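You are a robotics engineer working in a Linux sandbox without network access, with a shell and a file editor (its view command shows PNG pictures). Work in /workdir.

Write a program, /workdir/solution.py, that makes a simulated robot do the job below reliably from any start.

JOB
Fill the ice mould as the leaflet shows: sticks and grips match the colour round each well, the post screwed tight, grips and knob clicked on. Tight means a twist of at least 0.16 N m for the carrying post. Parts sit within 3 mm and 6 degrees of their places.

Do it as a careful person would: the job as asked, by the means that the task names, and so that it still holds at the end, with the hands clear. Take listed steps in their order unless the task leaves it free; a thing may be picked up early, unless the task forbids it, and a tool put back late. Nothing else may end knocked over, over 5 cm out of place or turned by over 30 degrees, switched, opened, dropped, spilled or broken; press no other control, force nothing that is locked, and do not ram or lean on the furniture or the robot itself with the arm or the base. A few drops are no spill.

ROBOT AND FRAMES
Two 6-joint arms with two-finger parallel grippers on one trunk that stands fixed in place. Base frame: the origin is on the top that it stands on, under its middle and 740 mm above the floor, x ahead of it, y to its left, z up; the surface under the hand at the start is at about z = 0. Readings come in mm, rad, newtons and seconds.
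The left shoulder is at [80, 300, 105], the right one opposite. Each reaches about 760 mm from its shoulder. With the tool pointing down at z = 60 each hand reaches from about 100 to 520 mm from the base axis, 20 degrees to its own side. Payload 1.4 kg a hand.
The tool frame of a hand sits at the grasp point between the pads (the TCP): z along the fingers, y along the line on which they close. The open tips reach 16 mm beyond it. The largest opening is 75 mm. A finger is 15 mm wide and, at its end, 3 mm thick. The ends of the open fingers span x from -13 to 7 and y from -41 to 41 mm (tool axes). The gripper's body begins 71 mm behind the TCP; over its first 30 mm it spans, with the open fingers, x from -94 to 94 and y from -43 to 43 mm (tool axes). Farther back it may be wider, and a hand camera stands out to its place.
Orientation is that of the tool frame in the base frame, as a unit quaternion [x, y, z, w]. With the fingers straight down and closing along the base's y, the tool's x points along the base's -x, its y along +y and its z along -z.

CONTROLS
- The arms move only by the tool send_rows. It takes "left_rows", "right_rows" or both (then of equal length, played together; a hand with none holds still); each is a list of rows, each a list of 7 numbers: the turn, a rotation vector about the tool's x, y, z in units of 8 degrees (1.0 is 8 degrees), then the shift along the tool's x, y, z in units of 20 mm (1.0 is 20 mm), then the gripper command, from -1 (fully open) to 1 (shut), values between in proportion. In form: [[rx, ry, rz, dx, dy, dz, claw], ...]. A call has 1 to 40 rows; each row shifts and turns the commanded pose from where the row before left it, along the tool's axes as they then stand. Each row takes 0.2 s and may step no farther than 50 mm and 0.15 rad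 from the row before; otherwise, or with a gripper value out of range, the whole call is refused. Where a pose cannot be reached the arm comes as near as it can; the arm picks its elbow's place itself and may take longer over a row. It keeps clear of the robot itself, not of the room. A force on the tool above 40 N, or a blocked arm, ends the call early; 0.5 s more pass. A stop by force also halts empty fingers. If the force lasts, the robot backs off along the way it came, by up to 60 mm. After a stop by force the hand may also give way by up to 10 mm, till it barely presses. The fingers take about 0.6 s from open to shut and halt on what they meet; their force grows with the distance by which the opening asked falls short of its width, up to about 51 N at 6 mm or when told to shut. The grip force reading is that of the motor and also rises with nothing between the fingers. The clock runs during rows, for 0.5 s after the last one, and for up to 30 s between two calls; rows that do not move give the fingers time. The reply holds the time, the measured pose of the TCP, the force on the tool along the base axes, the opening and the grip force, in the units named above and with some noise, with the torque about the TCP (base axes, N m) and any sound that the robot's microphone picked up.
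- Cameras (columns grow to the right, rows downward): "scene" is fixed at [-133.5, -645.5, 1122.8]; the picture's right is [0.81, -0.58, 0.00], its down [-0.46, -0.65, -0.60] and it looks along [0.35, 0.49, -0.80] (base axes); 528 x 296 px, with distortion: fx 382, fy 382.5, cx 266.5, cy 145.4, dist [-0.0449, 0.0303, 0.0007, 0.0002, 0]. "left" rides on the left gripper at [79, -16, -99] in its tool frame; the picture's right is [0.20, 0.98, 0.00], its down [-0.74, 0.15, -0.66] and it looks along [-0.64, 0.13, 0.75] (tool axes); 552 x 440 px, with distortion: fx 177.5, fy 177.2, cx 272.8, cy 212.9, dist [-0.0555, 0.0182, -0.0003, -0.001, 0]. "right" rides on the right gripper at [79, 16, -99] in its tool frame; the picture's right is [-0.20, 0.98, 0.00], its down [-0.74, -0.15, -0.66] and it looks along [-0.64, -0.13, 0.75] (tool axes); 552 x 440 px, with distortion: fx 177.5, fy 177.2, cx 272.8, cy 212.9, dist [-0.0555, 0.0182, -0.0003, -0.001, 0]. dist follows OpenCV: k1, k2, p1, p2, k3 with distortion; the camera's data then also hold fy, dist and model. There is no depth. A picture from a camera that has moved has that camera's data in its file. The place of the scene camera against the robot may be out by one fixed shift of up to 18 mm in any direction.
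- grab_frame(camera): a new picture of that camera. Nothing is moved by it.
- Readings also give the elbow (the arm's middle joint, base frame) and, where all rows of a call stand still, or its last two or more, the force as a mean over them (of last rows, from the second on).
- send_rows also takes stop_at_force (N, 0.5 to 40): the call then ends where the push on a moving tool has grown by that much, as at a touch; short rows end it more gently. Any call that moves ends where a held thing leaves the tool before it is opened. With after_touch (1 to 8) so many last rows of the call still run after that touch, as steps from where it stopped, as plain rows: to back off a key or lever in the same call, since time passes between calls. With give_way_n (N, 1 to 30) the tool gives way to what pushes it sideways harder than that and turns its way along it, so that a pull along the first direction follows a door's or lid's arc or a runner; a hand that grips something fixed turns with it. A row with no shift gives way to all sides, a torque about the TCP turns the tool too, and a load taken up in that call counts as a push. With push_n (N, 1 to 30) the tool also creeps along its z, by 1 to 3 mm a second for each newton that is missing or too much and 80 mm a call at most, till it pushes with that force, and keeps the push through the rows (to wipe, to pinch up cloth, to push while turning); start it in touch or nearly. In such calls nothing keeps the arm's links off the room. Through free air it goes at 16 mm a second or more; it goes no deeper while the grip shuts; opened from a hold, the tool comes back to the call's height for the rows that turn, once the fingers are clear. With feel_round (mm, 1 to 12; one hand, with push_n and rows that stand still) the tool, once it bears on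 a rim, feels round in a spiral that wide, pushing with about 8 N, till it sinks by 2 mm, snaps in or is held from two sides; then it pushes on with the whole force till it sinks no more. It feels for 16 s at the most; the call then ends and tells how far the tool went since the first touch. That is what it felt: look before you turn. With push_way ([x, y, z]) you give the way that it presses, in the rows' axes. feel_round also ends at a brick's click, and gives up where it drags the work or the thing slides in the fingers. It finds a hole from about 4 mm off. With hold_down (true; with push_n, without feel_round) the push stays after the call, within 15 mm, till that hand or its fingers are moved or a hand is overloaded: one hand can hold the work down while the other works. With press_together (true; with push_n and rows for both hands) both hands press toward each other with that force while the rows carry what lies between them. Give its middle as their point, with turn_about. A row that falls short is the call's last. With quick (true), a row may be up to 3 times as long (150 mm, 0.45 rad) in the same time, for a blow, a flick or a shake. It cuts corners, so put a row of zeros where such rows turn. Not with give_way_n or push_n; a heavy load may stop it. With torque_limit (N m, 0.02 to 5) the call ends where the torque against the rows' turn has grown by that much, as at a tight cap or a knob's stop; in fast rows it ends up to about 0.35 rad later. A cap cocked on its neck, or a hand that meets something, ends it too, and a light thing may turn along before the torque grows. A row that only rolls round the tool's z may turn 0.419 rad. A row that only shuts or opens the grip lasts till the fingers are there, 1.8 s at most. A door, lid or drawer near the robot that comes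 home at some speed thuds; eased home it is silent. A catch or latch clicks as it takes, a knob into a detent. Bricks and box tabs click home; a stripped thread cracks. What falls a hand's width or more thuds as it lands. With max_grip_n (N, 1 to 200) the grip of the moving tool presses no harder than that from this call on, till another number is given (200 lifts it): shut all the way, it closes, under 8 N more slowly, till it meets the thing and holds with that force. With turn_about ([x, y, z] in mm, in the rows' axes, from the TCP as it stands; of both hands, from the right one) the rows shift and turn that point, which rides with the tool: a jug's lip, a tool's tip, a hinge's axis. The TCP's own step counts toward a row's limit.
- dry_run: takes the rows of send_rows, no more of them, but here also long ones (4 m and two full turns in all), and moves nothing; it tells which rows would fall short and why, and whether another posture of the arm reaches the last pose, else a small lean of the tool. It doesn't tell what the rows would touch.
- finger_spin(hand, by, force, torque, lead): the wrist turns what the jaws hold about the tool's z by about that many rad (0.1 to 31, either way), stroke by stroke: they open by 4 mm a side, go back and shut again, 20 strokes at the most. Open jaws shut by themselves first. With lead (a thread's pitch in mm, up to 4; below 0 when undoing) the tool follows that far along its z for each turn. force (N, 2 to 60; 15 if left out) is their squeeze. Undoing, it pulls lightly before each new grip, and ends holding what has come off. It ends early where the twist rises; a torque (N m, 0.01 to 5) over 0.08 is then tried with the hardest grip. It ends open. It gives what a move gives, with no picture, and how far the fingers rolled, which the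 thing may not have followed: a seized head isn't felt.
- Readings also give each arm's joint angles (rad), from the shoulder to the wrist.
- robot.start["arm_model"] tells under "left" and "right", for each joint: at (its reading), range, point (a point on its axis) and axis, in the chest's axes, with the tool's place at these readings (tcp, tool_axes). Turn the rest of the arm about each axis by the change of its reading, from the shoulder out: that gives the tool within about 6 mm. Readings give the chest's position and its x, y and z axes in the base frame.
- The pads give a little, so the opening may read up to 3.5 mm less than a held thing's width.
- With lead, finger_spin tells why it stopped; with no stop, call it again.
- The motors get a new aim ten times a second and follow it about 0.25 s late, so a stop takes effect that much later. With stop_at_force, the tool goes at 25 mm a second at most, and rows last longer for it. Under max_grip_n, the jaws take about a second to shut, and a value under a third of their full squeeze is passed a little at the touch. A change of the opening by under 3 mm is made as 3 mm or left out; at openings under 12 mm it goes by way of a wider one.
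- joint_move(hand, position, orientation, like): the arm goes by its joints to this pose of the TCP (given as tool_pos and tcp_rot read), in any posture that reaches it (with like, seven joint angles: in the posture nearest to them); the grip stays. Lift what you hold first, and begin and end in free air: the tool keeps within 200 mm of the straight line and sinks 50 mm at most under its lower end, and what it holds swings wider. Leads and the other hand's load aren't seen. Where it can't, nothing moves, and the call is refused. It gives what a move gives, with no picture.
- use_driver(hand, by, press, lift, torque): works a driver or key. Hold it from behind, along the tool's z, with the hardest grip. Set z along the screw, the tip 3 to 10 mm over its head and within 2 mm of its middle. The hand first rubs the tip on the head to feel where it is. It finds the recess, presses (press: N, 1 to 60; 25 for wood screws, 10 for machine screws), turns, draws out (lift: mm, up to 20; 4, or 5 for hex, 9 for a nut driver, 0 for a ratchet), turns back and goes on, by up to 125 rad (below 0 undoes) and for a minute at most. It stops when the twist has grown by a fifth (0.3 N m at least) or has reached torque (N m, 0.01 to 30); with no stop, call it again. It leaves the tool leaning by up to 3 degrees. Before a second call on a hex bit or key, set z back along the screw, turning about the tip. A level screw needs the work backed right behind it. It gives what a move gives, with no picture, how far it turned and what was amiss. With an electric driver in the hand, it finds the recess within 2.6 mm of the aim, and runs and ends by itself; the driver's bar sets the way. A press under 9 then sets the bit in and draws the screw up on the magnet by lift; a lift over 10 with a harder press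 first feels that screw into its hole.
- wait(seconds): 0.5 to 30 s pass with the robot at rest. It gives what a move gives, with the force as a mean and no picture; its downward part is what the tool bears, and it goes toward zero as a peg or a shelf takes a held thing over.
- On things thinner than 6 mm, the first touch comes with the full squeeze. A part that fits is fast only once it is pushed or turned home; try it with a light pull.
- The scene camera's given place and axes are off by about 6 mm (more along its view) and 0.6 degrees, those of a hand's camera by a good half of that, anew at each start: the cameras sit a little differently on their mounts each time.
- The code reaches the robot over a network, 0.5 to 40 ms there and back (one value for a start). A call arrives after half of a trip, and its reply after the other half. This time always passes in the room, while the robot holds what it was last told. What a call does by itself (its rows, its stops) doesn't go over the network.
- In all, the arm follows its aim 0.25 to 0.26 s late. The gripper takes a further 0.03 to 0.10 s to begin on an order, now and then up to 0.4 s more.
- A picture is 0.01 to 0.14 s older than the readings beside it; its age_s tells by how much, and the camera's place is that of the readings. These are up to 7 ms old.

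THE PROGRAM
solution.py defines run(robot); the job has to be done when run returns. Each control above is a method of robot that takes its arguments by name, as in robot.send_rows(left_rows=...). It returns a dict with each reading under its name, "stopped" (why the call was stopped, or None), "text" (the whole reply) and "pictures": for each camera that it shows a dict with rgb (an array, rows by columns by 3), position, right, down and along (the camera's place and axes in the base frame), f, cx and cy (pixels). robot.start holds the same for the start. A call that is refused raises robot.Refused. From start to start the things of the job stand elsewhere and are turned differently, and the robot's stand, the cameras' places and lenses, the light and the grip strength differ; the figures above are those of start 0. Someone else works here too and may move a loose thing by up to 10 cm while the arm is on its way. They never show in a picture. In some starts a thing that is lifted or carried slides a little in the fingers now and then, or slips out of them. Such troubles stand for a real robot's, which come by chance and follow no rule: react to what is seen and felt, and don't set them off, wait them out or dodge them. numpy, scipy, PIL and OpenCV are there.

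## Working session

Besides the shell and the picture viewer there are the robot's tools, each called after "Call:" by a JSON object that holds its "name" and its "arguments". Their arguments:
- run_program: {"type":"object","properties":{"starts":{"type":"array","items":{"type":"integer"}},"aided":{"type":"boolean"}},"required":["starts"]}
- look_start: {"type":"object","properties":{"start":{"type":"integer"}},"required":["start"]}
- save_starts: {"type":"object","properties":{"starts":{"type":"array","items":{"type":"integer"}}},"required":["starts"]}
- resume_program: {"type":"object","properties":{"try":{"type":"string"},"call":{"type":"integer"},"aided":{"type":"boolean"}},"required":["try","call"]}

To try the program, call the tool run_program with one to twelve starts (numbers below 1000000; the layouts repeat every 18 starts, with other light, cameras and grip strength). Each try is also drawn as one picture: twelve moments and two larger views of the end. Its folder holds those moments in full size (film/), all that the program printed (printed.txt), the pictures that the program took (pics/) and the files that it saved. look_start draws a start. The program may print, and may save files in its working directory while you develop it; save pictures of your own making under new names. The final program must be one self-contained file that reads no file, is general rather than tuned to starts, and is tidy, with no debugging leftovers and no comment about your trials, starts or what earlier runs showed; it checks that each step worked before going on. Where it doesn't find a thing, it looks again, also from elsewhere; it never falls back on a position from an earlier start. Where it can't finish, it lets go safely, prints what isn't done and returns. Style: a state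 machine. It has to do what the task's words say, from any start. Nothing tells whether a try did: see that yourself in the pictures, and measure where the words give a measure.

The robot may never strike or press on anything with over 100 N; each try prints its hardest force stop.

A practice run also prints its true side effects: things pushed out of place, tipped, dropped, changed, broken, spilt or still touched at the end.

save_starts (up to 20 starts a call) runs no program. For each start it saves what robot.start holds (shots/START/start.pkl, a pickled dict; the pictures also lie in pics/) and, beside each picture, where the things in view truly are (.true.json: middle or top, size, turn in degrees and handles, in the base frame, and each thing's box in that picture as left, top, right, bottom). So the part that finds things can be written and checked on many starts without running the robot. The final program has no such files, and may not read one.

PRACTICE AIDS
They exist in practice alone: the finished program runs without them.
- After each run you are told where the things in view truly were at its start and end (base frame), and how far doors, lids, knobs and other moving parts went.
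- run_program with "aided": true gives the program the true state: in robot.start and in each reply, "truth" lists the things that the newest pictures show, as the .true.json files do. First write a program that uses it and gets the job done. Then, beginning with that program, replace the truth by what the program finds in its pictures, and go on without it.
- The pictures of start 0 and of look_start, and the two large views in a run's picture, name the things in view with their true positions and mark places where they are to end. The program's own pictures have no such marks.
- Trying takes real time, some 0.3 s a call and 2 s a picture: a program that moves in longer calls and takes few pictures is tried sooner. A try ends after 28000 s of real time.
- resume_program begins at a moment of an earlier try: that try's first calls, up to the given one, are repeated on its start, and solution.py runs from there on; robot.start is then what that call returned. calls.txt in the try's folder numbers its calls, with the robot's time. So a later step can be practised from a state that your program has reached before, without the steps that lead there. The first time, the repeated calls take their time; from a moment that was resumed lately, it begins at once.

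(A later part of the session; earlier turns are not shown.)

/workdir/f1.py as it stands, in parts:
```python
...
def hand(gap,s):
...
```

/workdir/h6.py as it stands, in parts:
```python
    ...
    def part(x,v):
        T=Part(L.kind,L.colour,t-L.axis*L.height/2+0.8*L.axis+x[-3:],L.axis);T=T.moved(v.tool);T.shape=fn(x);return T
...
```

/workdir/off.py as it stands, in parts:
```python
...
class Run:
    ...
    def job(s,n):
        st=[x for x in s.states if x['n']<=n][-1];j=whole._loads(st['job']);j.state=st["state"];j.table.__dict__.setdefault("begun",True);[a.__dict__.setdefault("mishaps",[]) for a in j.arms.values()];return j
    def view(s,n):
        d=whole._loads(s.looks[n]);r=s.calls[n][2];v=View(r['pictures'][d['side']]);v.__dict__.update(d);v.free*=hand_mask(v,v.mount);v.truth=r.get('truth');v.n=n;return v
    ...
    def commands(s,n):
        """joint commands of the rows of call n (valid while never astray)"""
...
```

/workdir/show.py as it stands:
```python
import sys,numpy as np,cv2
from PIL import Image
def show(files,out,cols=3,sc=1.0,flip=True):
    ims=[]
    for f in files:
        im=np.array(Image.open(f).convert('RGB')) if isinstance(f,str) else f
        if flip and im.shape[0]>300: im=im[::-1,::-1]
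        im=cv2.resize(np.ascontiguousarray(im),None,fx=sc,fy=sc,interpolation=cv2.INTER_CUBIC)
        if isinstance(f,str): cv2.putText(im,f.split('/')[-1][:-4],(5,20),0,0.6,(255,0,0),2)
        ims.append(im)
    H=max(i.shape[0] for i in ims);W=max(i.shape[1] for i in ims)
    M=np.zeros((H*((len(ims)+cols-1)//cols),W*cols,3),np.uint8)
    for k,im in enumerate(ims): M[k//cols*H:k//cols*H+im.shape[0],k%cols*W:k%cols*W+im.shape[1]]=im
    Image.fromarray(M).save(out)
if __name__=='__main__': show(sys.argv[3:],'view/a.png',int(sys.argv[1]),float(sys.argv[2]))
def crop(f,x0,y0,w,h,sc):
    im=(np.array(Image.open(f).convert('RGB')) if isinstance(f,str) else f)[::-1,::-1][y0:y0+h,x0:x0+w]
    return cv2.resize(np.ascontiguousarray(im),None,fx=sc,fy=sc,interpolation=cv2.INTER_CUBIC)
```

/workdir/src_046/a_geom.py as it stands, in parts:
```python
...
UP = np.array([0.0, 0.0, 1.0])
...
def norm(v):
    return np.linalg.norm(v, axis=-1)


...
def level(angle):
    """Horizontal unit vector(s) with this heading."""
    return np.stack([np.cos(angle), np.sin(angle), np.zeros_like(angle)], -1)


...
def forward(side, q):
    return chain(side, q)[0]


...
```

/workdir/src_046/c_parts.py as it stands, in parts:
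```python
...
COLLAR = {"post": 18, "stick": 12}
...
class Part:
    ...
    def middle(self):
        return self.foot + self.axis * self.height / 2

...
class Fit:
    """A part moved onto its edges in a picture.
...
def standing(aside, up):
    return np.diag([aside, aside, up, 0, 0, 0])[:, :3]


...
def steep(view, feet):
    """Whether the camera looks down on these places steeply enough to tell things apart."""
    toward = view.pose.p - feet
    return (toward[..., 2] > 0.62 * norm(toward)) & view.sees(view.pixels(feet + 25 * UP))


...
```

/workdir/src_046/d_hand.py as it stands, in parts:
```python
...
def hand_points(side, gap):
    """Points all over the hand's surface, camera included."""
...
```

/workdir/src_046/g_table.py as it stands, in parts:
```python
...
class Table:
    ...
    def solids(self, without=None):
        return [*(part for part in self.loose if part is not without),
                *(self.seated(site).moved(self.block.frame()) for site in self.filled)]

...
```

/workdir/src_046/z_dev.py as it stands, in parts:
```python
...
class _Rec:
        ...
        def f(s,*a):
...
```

```bash
cd /workdir && export OMP_NUM_THREADS=1; sed -n 315,450p runs/046_start166/log.txt | cut -c1-150
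```

```text
      load moved along -0.2 across -2.1 y 0.2 pivot 1.2
      load [33.57 -0.03 48.4 ] [-0.63  0.   -0.77]
#352 t=501 CARRY 
#354 t=506 ALIGN 
      #355 sight dblock [-0.9  -0.29  0.31] tilt [ 3. -4.] offset [ 0.97 -3.61 51.39] true-seen [-0.48  0.61 -0.42] tilt 2
      #357 sight dblock [ 0.35 -0.23  0.54] tilt [ 1. -5.] offset [ 1.18  0.3  36.64] true-seen [ 0.28  0.02 -0.88] tilt 1
#357 t=508 LOWER 
      #358 follow* err [ 0.   -1.15 -0.54] rot 2 F [  7.7 -15.    3.7] T [ 0.17  0.04 -0.05] gap 20.0
      #359 sight dblock [0.32 0.41 0.7 ] tilt [ 1. -3.] offset [-1.27 -1.2  21.71] true-seen [-0.24 -0.61 -1.19] tilt 1
      #360 follow* err [ 0.11 -1.32 -0.33] rot 5 F [  6.3 -13.6   2.7] T [0.11 0.08 0.1 ] gap 20.0
#360 t=512 RELEASE 
      #361 jaws (36,) gap 36.0 moved [ 0.42 -0.91  2.08] F [  6.1 -13.2   3.1] T [0.08 0.09 0.06]
      #362 follow* err [-0.89  0.24 -0.1 ] rot 3 F [-7.  15.7 -7.2] T [-0.09 -0.06 -0.03] gap 36.0
#362 t=515 CHECK 
      #363 sight dblock [-0.2  -0.02  0.33] tilt [ 1. -4.] 
      fit[check] green stick shown 1.00 agreed 0.82 moved [ 0.6  -1.79  0.09]
      TRUE cucumber stick [ 0.24 -2.39 -1.1 ] z 14.0 tilt 0
#363 t=515 CENTRE 
      fit[centre] green stick shown 1.00 agreed 0.87 moved [ 0.73 -1.89 -0.  ]
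      #366 sight dblock [-0.87 -0.5   0.26] tilt [ 1. -3.] 
      #367 follow err [-0.33 -0.54  4.88] rot 12 F [  5.5 -11.5   4.1] T [ 0.19  0.   -0.06] gap 36.0
      #370 jaws (0,) gap 20.8 moved [1.03 3.49 2.73] F [  5.6 -11.9   3.8] T [ 0.18 -0.06  0.01]
      #371 follow* err [-0.54  1.38 -2.99] rot 6 F [-6.7 12.9 -7. ] T [-0.16 -0.07  0.03] gap 20.8
      load moved along 4.2 across -0.1 y -5.2 pivot 0.0
#372 t=525 ALIGN 
      #373 sight dblock [0.53 0.32 0.45] tilt [ 1. -5.] offset [-1.45 -0.86 46.11] true-seen [ 2.05  2.33 -3.23] tilt 5
ALIGN: a pose is out of the left arm's reach
#373 t=525 RECOVER 
      #374 follow* err [-0.04 -0.87 -2.19] rot 4 F [-5.3  9.6 -4.8] T [-0.12 -0.07  0.  ] gap 20.8
#375 t=527 CARRY 
#377 t=530 ALIGN 
      #378 sight dblock [-0.48 -0.75  0.72] tilt [ 0. -4.] offset [ 0.27  0.37 50.15] true-seen [ 2.14 -0.6  -1.63] tilt 1
      #380 sight dblock [0.75 0.61 0.85] tilt [ 3. -5.] offset [-1.42  2.79 36.64] true-seen [ 2.69  0.03 -2.22] tilt 3
      #382 sight dblock [ 0.09 -0.26  0.6 ] tilt [ 2. -3.] offset [ 2.13 -0.73 37.54] true-seen [ 1.93  0.43 -1.94] tilt 3
      #384 sight dblock [0.09 0.46 0.65] tilt [ 1. -4.] offset [ 0.29 -0.59 35.58] true-seen [ 2.65  0.18 -1.97] tilt 3
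#384 t=536 LOWER 
      #385 follow* err [ 0.78 -0.58  0.71] rot 5 F [  7.4 -13.8   4.3] T [ 0.12  0.1  -0.15] gap 20.0
      #386 sight dblock [0.13 0.14 0.9 ] tilt [ 2. -5.] offset [-0.09 -1.02 23.01] true-seen [ 2.78  0.71 -2.61] tilt 3
      #387 follow* err [-0.66 -1.21  4.15] rot 10 F [  6.9 -12.3   2.9] T [-0.01  0.16  0.03] gap 20.0
#387 t=539 RELEASE 
      #388 jaws (36,) gap 36.0 moved [ 0.2  -0.2   0.15] F [ 4.9 -9.2  2.4] T [0.06 0.18 0.04]
      #389 follow* err [-0.93  0.43 -1.61] rot 1 F [-7.3 14.5 -6.7] T [-0.12 -0.08  0.01] gap 36.0
#389 t=542 CHECK 
      #390 sight dblock [-0.54 -0.03  0.42] tilt [ 0. -3.] 
      fit[check] green stick shown 1.00 agreed 0.75 moved [1.98 1.81 0.73]
      TRUE cucumber stick [ 3.22  1.61 -1.2 ] z 14.0 tilt 0
#390 t=542 CENTRE 
      fit[centre] green stick shown 1.00 agreed 0.75 moved [3.   1.48 0.  ]
      #393 sight dblock [-0.56 -0.07  0.04] tilt [ 2. -4.] 
      #395 follow err [0.09 0.76 4.14] rot 10 F [  5.4 -13.5   2.9] T [ 0.23 -0.01  0.01] gap 36.0
      #396 follow err [0.51 0.17 4.98] rot 9 F [  4.2 -10.3   2.6] T [ 0.2  -0.06 -0.01] gap 36.0
      #397 follow err [ 0.43 -0.73  4.69] rot 10 F [  3.4 -12.5   3. ] T [ 0.23 -0.02 -0.03] gap 36.0
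CENTRE: the fingers don't get round the green stick
#398 t=553 RECOVER 
      #399 follow* err [-0.28 -1.5  -0.28] rot 7 F [-7.8 13.8 -5.6] T [-0.16 -0.05 -0.01] gap 36.0
      #400 jaws (40,) gap 40.0 moved [ 0.8  -1.1   1.74] F [-4.5 10.8 -3.9] T [-0.1  -0.07  0.01]
#400 t=556 CHECK 
      #401 sight dblock [-0.1  -0.37  0.31] tilt [ 0. -5.] 
      fit[check] green stick shown 1.00 agreed 0.78 moved [1.45 1.62 1.16]
      TRUE cucumber stick [ 3.23  1.57 -0.96] z 14.0 tilt 0
#401 t=556 CENTRE 
      fit[centre] green stick shown 1.00 agreed 0.78 moved [3.21 1.43 0.  ]
      #404 sight dblock [ 0.   -0.17  0.2 ] tilt [ 0. -6.] 
      #407 jaws (0,) gap 20.0 moved [-0.16  0.05  0.01] F [  5.3 -12.6   3.1] T [ 0.23  0.   -0.02]
      #408 follow* err [ 1.39 -1.92 -0.57] rot 5 F [-7.1 14.  -6.5] T [-0.1  -0.01  0.05] gap 20.0
      load moved along -0.2 across -0.1 y -1.0 pivot 0.0
#409 t=565 ALIGN 
      #410 sight dblock [0.89 0.14 0.47] tilt [-2. -0.] offset [ 3.2  -2.05 43.57] true-seen [ 0.51 -0.02 -1.03] tilt 0
      #412 sight dblock [0.06 0.28 0.51] tilt [ 0. -4.] offset [-2.51  2.03 36.88] true-seen [ 0.38  0.19 -0.17] tilt 0
      #414 sight dblock [0.07 0.07 0.63] tilt [ 1. -4.] offset [ 1.2   0.95 35.21] true-seen [ 0.56 -0.6  -0.6 ] tilt 1
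#414 t=569 LOWER 
      #415 follow* err [-0.31  0.94 -1.9 ] rot 6 F [  8.2 -14.6   3.6] T [0.09 0.05 0.02] gap 20.0
      #416 sight dblock [0.35 0.25 0.7 ] tilt [ 0. -4.] offset [-0.35  1.3  20.48] true-seen [ 0.13 -0.25 -0.95] tilt 0
      #417 follow* err [-0.48  1.02 -1.31] rot 6 F [  7.  -13.7   3.4] T [0.15 0.03 0.03] gap 20.0
#417 t=574 RELEASE 
      #418 jaws (36,) gap 35.6 moved [-0.11 -0.06 -0.13] F [ 4.4 -8.1  1.2] T [0.09 0.07 0.01]
      #419 follow* err [-0.77  0.01 -0.77] rot 4 F [-7.2 13.9 -6.4] T [-0.13 -0.06  0.03] gap 35.6
#419 t=576 CHECK 
      #420 sight dblock [-0.48  0.22  0.15] tilt [ 2. -4.] 
      fit[check] green stick shown 1.00 agreed 0.80 moved [ 0.77  0.6  -0.87]
      TRUE cucumber stick [-0.75  0.59 -0.88] z 14.0 tilt 0
#420 t=576 CENTRE 
      fit[centre] green stick shown 1.00 agreed 0.78 moved [-0.43  0.8  -0.  ]
#420 t=576 PICK left purple stick at [386.51 166.43   4.05] -> Site(kind='stick', well=0) merit 19 lean 30
      fit[pick] purple stick shown 1.00 agreed 0.75 moved [ 2.49 -0.51  0.62]
      fit[pick] purple stick shown 0.99 agreed 0.86 moved [0.26 0.01 0.88]
      #426 jaws (0,) gap 20.0 moved [ 0.56  0.67 -0.19] F [-0.5  0.6  4.1] T [ 0.12  0.12 -0.1 ]
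      #427 follow* err [-2.15  0.44  0.12] rot 0 F [ 0.2  0.  -5.2] T [-0.03 -0.13  0.  ] gap 20.0
      load moved along 0.3 across -3.3 y -0.1 pivot 1.8
      load [26.95 -0.19 53.18] [-0.52  0.   -0.85]
#428 t=587 CARRY 
#430 t=592 ALIGN 
      #431 sight dblock [ 0.97  0.38 -0.43] tilt [3. 1.] offset [-2.66 -0.14 51.34] true-seen [-0.11  1.39 -0.71] tilt 2
      #433 sight dblock [ 0.45  0.18 -0.51] tilt [ 2. -2.] offset [-0.14  0.67 39.09] true-seen [-0.88  1.64 -0.52] tilt 2
#433 t=593 LOWER 
      #434 follow* err [-0.06 -0.44  0.57] rot 7 F [ 0.1 -0.2  3.3] T [ 0.07  0.1  -0.12] gap 20.0
      #435 sight dblock [-0.68 -0.16 -1.2 ] tilt [ 2. -3.] offset [ 0.78 -0.68 23.76] true-seen [-0.3   1.4   0.48] tilt 2
      #436 follow* err [ 1.85 -1.44 -0.73] rot 5 F [-0.2 -0.1  3.5] T [0.2  0.05 0.01] gap 20.0
#436 t=597 RELEASE 
      #437 jaws (36,) gap 36.0 moved [-0.1   0.05 -0.3 ] F [-2.2  2.1  2. ] T [ 0.15  0.01 -0.01]
      #438 follow* err [ 0.2  -1.07  0.17] rot 6 F [-7.6  7.8 -3.2] T [-0.07 -0.11  0.  ] gap 36.0
#438 t=599 CHECK 
      #439 sight dblock [-0.35 -0.16 -0.77] tilt [3. 1.] 
      fit[check] purple stick shown 1.00 agreed 0.78 moved [-0.46 -0.03  1.99]
      TRUE beetroot stick [ 1.79 -0.9  -0.05] z 14.0 tilt 0
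#439 t=599 CENTRE 
      fit[centre] purple stick shown 1.00 agreed 0.80 moved [ 1.36 -1.84  0.  ]
      #442 sight dblock [-0.68 -0.05 -1.05] tilt [3. 0.] 
      #446 jaws (0,) gap 31.2 moved [-0.53 -0.1  -0.11] F [-9.5  9.1 -0.3] T [-0.14 -0.01  0.06]
CENTRE: the fingers missed the purple stick
#446 t=608 RECOVER 
      #447 jaws (39.2,) gap 39.2 moved [ 0.07 -0.07  0.09] F [-6.   6.8 -2.6] T [-0.13  0.03  0.  ]
      #448 follow* err [ 1.05 -1.75 -0.37] rot 5 F [-9.   8.3 -5.3] T [-0.1  -0.08 -0.02] gap 39.2
      #449 jaws (40,) gap 39.2 moved [-1.17  1.34 -0.45] F [-9.8  9.4 -6.3] T [-0.08 -0.08 -0.03]
#449 t=611 CHECK 
      #450 sight dblock [ 0.4   0.37 -1.  ] tilt [ 1. -1.] 
      fit[check] purple stick shown 1.00 agreed 0.88 moved [-0.21  0.51  1.02]
      TRUE beetroot stick [0.77 0.07 0.01] z 14.0 tilt 0
#450 t=611 CENTRE 
      fit[centre] purple stick shown 1.00 agreed 0.88 moved [ 0.59 -0.48  0.  ]
#450 t=611 PICK left purple stick at [446.19 161.43   3.76] -> Site(kind='stick', well=3) merit 19 lean 22
      fit[pick] purple stick shown 1.00 agreed 0.82 moved [0.5  0.55 0.15]
      fit[pick] purple stick shown 1.00 agreed 0.85 moved [ 0.03 -0.49  0.17]
      #456 jaws (0,) gap 20.0 moved [ 0.22  0.22 -0.84] F [ 1.  -1.9  5.7] T [0.17 0.13 0.11]
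      #457 follow* err [ 0.8  -0.69  1.27] rot 4 F [-0.5 -1.  -3.7] T [-0.01 -0.13  0.02] gap 20.0
      load moved along -0.3 across -2.2 y -0.8 pivot 2.1
      load [20.85 -0.75 56.88] [-0.41 -0.   -0.91]
#458 t=619 CARRY 
#460 t=624 ALIGN 
      load moved along 0.8 across -0.5 y -0.0 pivot 0.0
      #461 sight dblock [-0.82 -1.04  0.38] tilt [ 2. -1.] offset [ 1.88 -0.02 50.09] true-seen [-0.55  1.11 -0.56] tilt 2
      #463 sight dblock [ 0.29 -0.05  0.53] tilt [ 2. -1.] offset [-0.55  0.48 35.78] true-seen [-0.12  0.78 -0.39] tilt 2
#463 t=625 LOWER 
      #464 follow* err [-0.2   0.8  -3.48] rot 8 F [  7.5 -11.4   4.4] T [ 0.02  0.14 -0.02] gap 20.0
      #465 sight dblock [0.14 0.51 0.28] tilt [ 2. -3.] offset [-0.17  0.96 19.29] true-seen [-0.19  0.19 -0.6 ] tilt 2
      #466 follow* err [-0.53  1.44 -2.38] rot 3 F [  6.5 -11.7   2.7] T [0.08 0.09 0.  ] gap 20.0
```

```bash
cd /workdir && export OMP_NUM_THREADS=1; cat > judge.py <<'E'
"""judge.py RUNPREFIX: end state of aided dev runs by the newest truth of each thing"""
from off import *
import os
Z={'tube':35,'stick':44,'grip':76,'post':85,'knob':144}
for d in sorted(glob.glob('runs/%s*'%sys.argv[1])):
    R=Run(os.path.basename(d));T=[c[2]['truth'] for c in R.calls.values() if c[2].get('truth')]
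    bl=[t for x in T for t in x if 'block' in t['name']][-1];c=np.array(bl['centre'][:2])
    wells=[c+64*level(np.radians(bl['yaw']+120+60*k))[:2] for k in range(6)];bad=[];worst=0
    for kind in Z:
        for w in (wells if kind in('tube','stick','grip') else [c]):
            seen=[t for x in T for t in x if kind in t['name'] and norm(np.array(t['centre'][:2])-w)<25 and t['centre'][2]<Z[kind]+15]
            if not seen: bad.append('no '+kind);continue
            t=seen[-1];e=norm(np.r_[np.array(t['centre'][:2])-w,t['centre'][2]-Z[kind]]);worst=max(worst,e)
            if e>2.7 or t['tilt']>3 or abs(t['centre'][2]-Z[kind])>1: bad.append('%s %.1f z%+d tilt %d'%(t['name'],e,t['centre'][2]-Z[kind],t['tilt']))
    snaps=sum('snap' in str(c[2].get('heard')) for c in R.calls.values());other=[c[2]['heard'] for c in R.calls.values() if c[2].get('heard') and 'snap' not in str(c[2]['heard'])]
    print(os.path.basename(d),'snaps',snaps,'worst %.1f'%worst,bad[:5],other)
E
python3 judge.py 046; python3 judge.py 042; ls runs/046_start146/film; cat > q_146b.py <<'E'
from off import *
R=Run('046_start146')
h,Q=R.commands(729)
j=R.job(729);arm=j.arm
for q in Q:
    P=forward('right',q);hand=P(hand_points('right',75.));print(np.round(q,2),np.round(P.p),norm((hand-arm.foot)[:,:2]).min().round(), norm(hand[:,:2]).min().round())
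E
python3 q_146b.py; python3 show.py 1 1.0 runs/046_start146/film.png; grep -l "short by [1-9]" runs/0[34]*/log.txt | wc -l; grep -h -o "(row [0-9]*: [^)]*short by [1-9][^)]*)" runs/0[34]*/log.txt | sed 's/row [0-9]*//' | cut -c1-110 | sort | uniq -c | sort -rn | head -20
```

```text
046_start146 snaps 6 worst 1.5 ['carrot stick 1.5 z+1 tilt 7', 'no grip', 'no grip', 'no grip', 'no grip'] []
046_start153 snaps 7 worst 1.9 ['no grip', 'no grip', 'no grip', 'no grip', 'no grip'] []
046_start159 snaps 7 worst 2.2 ['no grip', 'no grip', 'no grip', 'no grip', 'no grip'] []
046_start160 snaps 7 worst 2.4 ['no grip', 'no grip', 'no grip', 'no grip', 'no grip'] []
046_start161 snaps 7 worst 2.2 ['no grip', 'no grip', 'no grip', 'no grip', 'no grip'] []
046_start162 snaps 7 worst 2.5 ['no grip', 'no grip', 'no grip', 'no grip', 'no grip'] []
046_start163 snaps 7 worst 2.2 ['no grip', 'no grip', 'no grip', 'no grip', 'no grip'] []
046_start164 snaps 0 worst 0.0 ['no tube', 'no tube', 'no tube', 'no tube', 'no tube'] []
046_start165 snaps 7 worst 1.8 ['no grip', 'no grip', 'no grip', 'no grip', 'no grip'] []
046_start166 snaps 7 worst 2.0 ['no grip', 'no grip', 'no grip', 'no grip', 'no grip'] []
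046_start167 snaps 7 worst 1.7 ['no grip', 'no grip', 'no grip', 'no grip', 'no grip'] []
046_start168 snaps 7 worst 2.0 ['no grip', 'no grip', 'no grip', 'no grip', 'no grip'] []
042_start137 snaps 7 worst 2.5 ['no grip', 'no grip', 'no grip', 'no grip', 'no grip'] []
042_start146 snaps 7 worst 2.1 ['no grip', 'no grip', 'no grip', 'no grip'] []
042_start84 snaps 7 worst 2.4 ['no grip', 'no grip', 'no grip', 'no grip', 'no grip'] []
042_start85 snaps 7 worst 1.3 ['no grip', 'no grip', 'no grip', 'no grip', 'no grip'] []
042_start86 snaps 7 worst 2.0 ['no grip', 'no grip', 'no grip', 'no grip', 'no grip'] []
042_start87 snaps 7 worst 2.6 ['no grip', 'no grip', 'no grip', 'no grip', 'no grip'] []
042_start88 snaps 7 worst 1.7 ['no grip', 'no grip', 'no grip', 'no grip', 'no grip'] []
042_start89 snaps 7 worst 2.0 ['no grip', 'no grip', 'no grip', 'no grip', 'no grip'] []
042_start90 snaps 7 worst 1.5 ['no grip', 'no grip', 'no grip', 'no grip', 'no grip'] []
042_start91 snaps 7 worst 1.8 ['no grip', 'no grip', 'no grip', 'no grip', 'no grip'] []
042_start93 snaps 7 worst 2.4 ['no grip', 'no grip', 'no grip', 'no grip', 'no grip'] []
042_start94 snaps 7 worst 1.8 ['no grip', 'no grip', 'no grip', 'no grip', 'no grip'] []
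00_0s.png
01_40s.png
02_66s.png
03_104s.png
04_151s.png
05_225s.png
06_295s.png
07_406s.png
08_558s.png
09_729s.png
10_815s.png
11_913s.png
[ 0.88 -0.47  2.36  0.88  1.52 -0.04] [ 182. -142.   81.] 56.0 171.0
[ 0.88 -0.46  2.38  0.91  1.53 -0.04] [ 173. -155.   71.] 46.0 171.0
[ 0.88 -0.44  2.4   0.95  1.54 -0.04] [ 164. -167.   63.] 36.0 172.0
[ 0.88 -0.43  2.42  0.99  1.54 -0.04] [ 155. -180.   56.] 27.0 172.0
[ 0.88 -0.43  2.42  0.99  1.54 -0.04] [ 155. -180.   56.] 27.0 172.0
1
      1 (: the arm would meet the robot's body; short by 25.0 mm and 0.105 rad)
      1 (: the arm would meet the robot's body; short by 13.0 mm and 0.052 rad)
```

View /workdir/view/a.png

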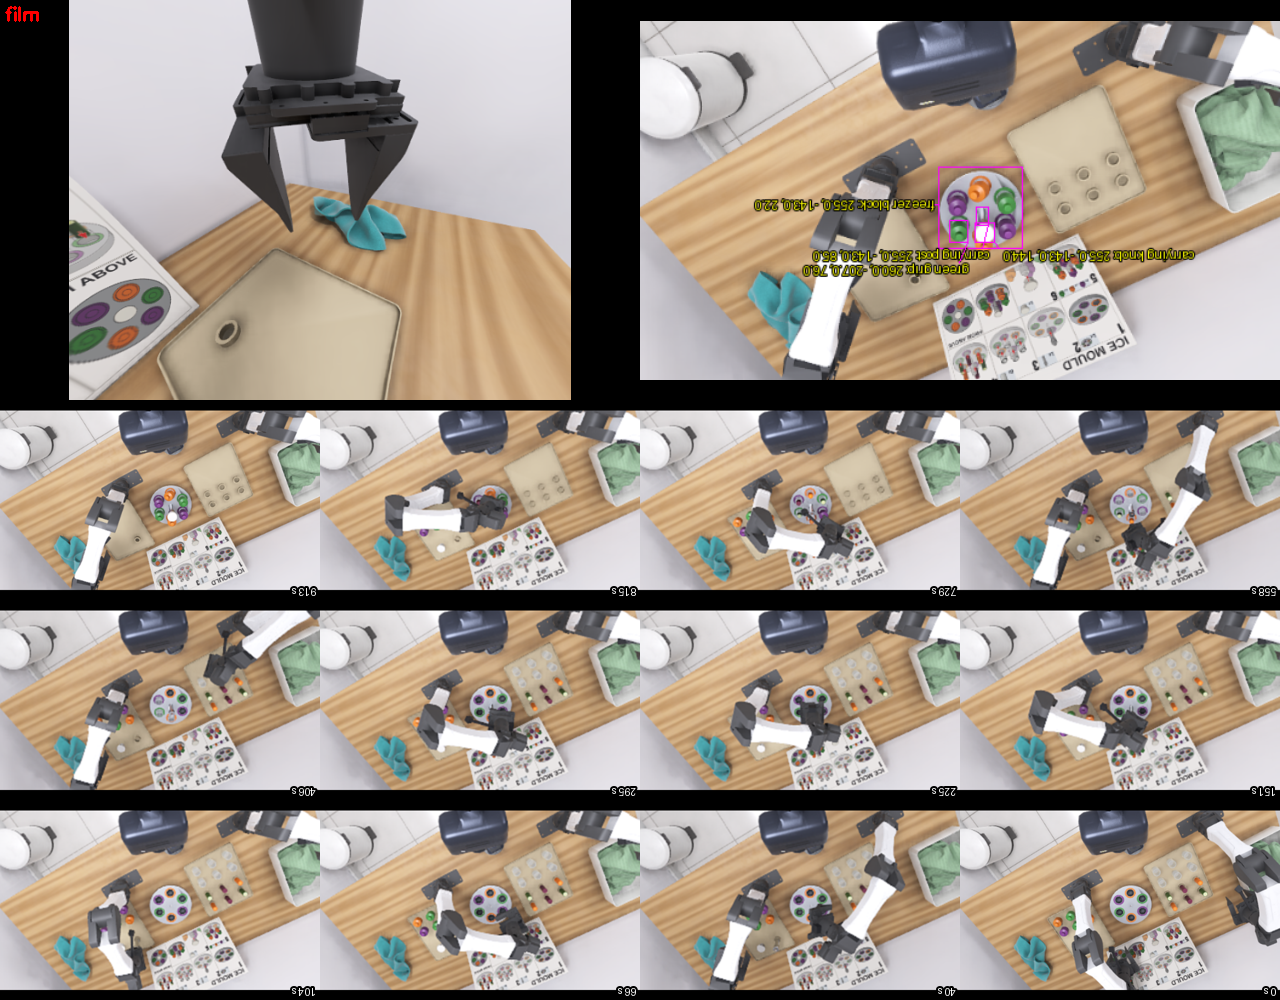

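```bash
cd /workdir && export OMP_NUM_THREADS=1
cat > q_lean.py <<'E'
from off import *
def leaning(view,part,others,n=8,tilt=0.17):
    fits=[]
    for way in level(np.arange(n)*2*np.pi/n):
        g=Part(part.kind,part.colour,part.foot,UP+tilt*way)
        moves=[[1.5,0,0,0,0,0],[0,1.5,0,0,0,0],[0,0,1,0,0,0]]+[[*np.cross(w,g.middle()-g.foot),*w] for w in 0.05*np.eye(3)[:2]]
        fits.append(Fit(view,g,np.transpose(moves),others,COLLAR[part.kind],(7,5,3,2)))
    return max(fits,key=lambda f:f.agreed*(f.shown>0.5))
R=Run('046_start164');j=R.job(66);post=[p for p in j.table.loose if p.kind=='post'][0];others=j.table.solids(post)
for foot in (post.foot,np.array([348.18,-384.76,4.7])):
  print(foot)
  for n in sorted(R.looks)[19:42]:
    v=R.view(n);p=Part('post',None,foot)
    if not steep(v,foot): continue
    u=Fit(v,p,standing(4,1),others,18,(7,5,3,2));t=time.time();f=leaning(v,p,others)
    print(n,'upright %.2f %.2f'%(u.shown,u.agreed),'lean %.2f %.2f'%(f.shown,f.agreed),f.part.foot,f.part.axis,'head',f.part.foot+88*f.part.axis,'%.2fs'%(time.time()-t))
E
python3 q_lean.py; grep -h "joint_move.*[Rr]efus\|Refused" runs/04*/log.txt | cut -c1-200 | sort | uniq -c | head; sed -n 1,129p src/z_dev.py | grep -n "Refused\|resume\|def " 
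```

```text
[ 341.97 -382.84    3.38]
64 upright 1.00 0.83 lean 1.00 0.67 [ 341.07 -382.32    2.78] [ 0.15 -0.11  0.98] head [ 354.47 -391.83   89.23] 0.14s
68 upright 1.00 0.84 lean 1.00 0.43 [ 343.66 -379.29    2.88] [ 0.12 -0.19  0.97] head [ 354.32 -396.18   88.58] 0.14s
70 upright 1.00 0.70 lean 1.00 0.51 [ 339.98 -382.92    1.39] [ 0.18 -0.04  0.98] head [ 355.63 -386.38   87.92] 0.14s
78 upright 1.00 0.52 lean 1.00 0.92 [ 342.03 -383.97    5.12] [-0.01 -0.15  0.99] head [ 341.27 -397.08   92.13] 0.14s
84 upright 1.00 0.36 lean 1.00 0.77 [ 344.23 -382.41    5.78] [-0.01 -0.16  0.99] head [ 343.41 -396.86   92.58] 0.14s
89 upright 1.00 0.37 lean 1.00 0.87 [ 344.3  -382.47    4.48] [-0.02 -0.16  0.99] head [ 342.8  -396.75   91.3 ] 0.14s
92 upright 1.00 0.38 lean 1.00 0.92 [ 341.77 -383.92    4.88] [-0.01 -0.15  0.99] head [ 341.09 -397.34   91.85] 0.14s
95 upright 1.00 0.36 lean 1.00 0.81 [ 343.01 -381.43    4.71] [-0.   -0.16  0.99] head [ 342.76 -395.44   91.59] 0.14s
98 upright 1.00 0.43 lean 1.00 0.80 [ 341.08 -381.48    1.95] [ 0.05 -0.19  0.98] head [ 345.78 -398.12   88.23] 0.14s
101 upright 1.00 0.49 lean 1.00 0.85 [ 343.88 -383.48    4.64] [-0.02 -0.14  0.99] head [ 341.72 -395.89   91.73] 0.14s
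106 upright 1.00 0.31 lean 1.00 0.85 [ 343.8  -382.56    4.31] [-0.02 -0.16  0.99] head [ 342.43 -396.34   91.22] 0.14s
109 upright 0.89 0.41 lean 0.69 0.79 [ 343.18 -381.7     4.5 ] [-0.02 -0.16  0.99] head [ 341.76 -395.93   91.33] 0.14s
118 upright 1.00 0.27 lean 1.00 0.82 [ 343.13 -382.84    4.11] [-0.01 -0.16  0.99] head [ 342.41 -397.02   90.96] 0.14s
[ 348.18 -384.76    4.7 ]
64 upright 1.00 0.82 lean 1.00 0.89 [ 347.38 -386.72    5.45] [-0.07  0.05  1.  ] head [ 341.04 -382.08   93.1 ] 0.14s
68 upright 1.00 0.85 lean 1.00 0.49 [ 348.21 -382.62    4.71] [ 0.12 -0.17  0.98] head [ 359.   -397.99   90.68] 0.14s
70 upright 1.00 0.70 lean 1.00 0.58 [ 349.23 -384.98    4.1 ] [ 0.15 -0.13  0.98] head [ 362.61 -396.78   90.27] 0.13s
78 upright 1.00 0.46 lean 1.00 0.95 [ 342.3  -384.75    5.6 ] [-0.01 -0.14  0.99] head [ 341.2  -396.64   92.79] 0.13s
84 upright 0.99 0.33 lean 1.00 0.76 [ 347.11 -384.56    5.47] [-0.03 -0.15  0.99] head [ 344.03 -397.42   92.47] 0.14s
89 upright 1.00 0.43 lean 1.00 0.89 [ 347.04 -384.8     4.87] [-0.05 -0.14  0.99] head [ 342.75 -396.87   91.93] 0.13s
92 upright 1.00 0.26 lean 1.00 0.92 [ 342.1  -384.98    5.7 ] [-0.01 -0.14  0.99] head [ 340.95 -396.87   92.88] 0.14s
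95 upright 0.95 0.46 lean 1.00 0.82 [ 347.09 -381.58    5.44] [-0.05 -0.16  0.99] head [ 343.02 -395.42   92.24] 0.14s
98 upright 1.00 0.47 lean 1.00 0.90 [ 347.81 -386.79    6.11] [-0.07 -0.1   0.99] head [ 341.36 -395.74   93.41] 0.14s
101 upright 1.00 0.47 lean 1.00 0.86 [ 345.45 -385.82    4.85] [-0.04 -0.12  0.99] head [ 341.66 -395.97   92.18] 0.14s
106 upright 1.00 0.36 lean 1.00 0.90 [ 348.55 -385.54    5.36] [-0.07 -0.12  0.99] head [ 341.99 -396.37   92.45] 0.14s
109 upright 0.74 0.41 lean 0.67 0.83 [ 348.61 -382.61    5.21] [-0.07 -0.15  0.99] head [ 342.38 -396.2    91.93] 0.14s
118 upright 1.00 0.22 lean 1.00 0.84 [ 346.12 -385.75    4.89] [-0.04 -0.13  0.99] head [ 342.3  -397.21   92.06] 0.14s
6:_CFG=dict(stop=None,resume=None,patch=None)
8:    def persistent_id(s,o):
15:    def persistent_load(s,i):
18:def _dumps(o): b=_io.BytesIO();_P(b).dump(o);return b.getvalue()
19:def _loads(b,robot=None): u=_U(_io.BytesIO(b));u.robot=robot;return u.load()
21:    def __init__(s,robot):
22:        s._r=robot;s.start=robot.start;s.Refused=robot.Refused;s.f=open('rec.pkl','wb');s.n=0;s.dt=[];_pickle.dump(('start',{},robot.start),s.f);s.truth=robot.start.get('truth');s.t=0;s.last=None
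23:    def note(s,tag,**kw): _pickle.dump(('note',tag,dict(kw,n=s.n)),s.f);s.f.flush()
24:    def __getattr__(s,name):
26:        def call(**kw):
33:def _true(job,kind,near):
42:def _instrument():
45:    def _look(s):
49:    def _follow(s,path,free=True):
54:    def _rock(s,*a): print('      ROCK',s.load.kind);rock(s,*a)
57:    def _press(s,q,f): press(s,q,f);print('      #%d press'%s.robot.n,f[-1],s.pose().p-s.pose(q).p,'F',s.force,'T',s.torque,s.sounds)
60:    def _jaws(s,*a): p=s.pose().p;jaws(s,*a);print('      #%d jaws'%s.robot.n,a,'gap',s.gap,'moved',s.pose().p-p,'F',s.force,'T',s.torque)
63:    def _cal(s,si,f):
67:    def _init(s,view,part,*a,**k):
75:    def fit_load(v,tool,load,so,settle,knocked):
80:    def _sf(s,v): r=sf(s,v);print('      search_fallen %.2f'%r[0],r[1] and (str(r[1]),r[1].middle(),r[1].axis));return r
83:    def _sight(s,**k):
89:    def wrapstate(st):
91:        def f(s,*a):
109:def _resumed(rec):
110:    name,n=_CFG['resume'];f=open(sorted(_glob.glob('/workdir/runs/%s*/rec.pkl'%name))[0],'rb');got=None
122:def run(robot):
125:    try: _resumed(rec) if _CFG['resume'] else _run(rec)
```

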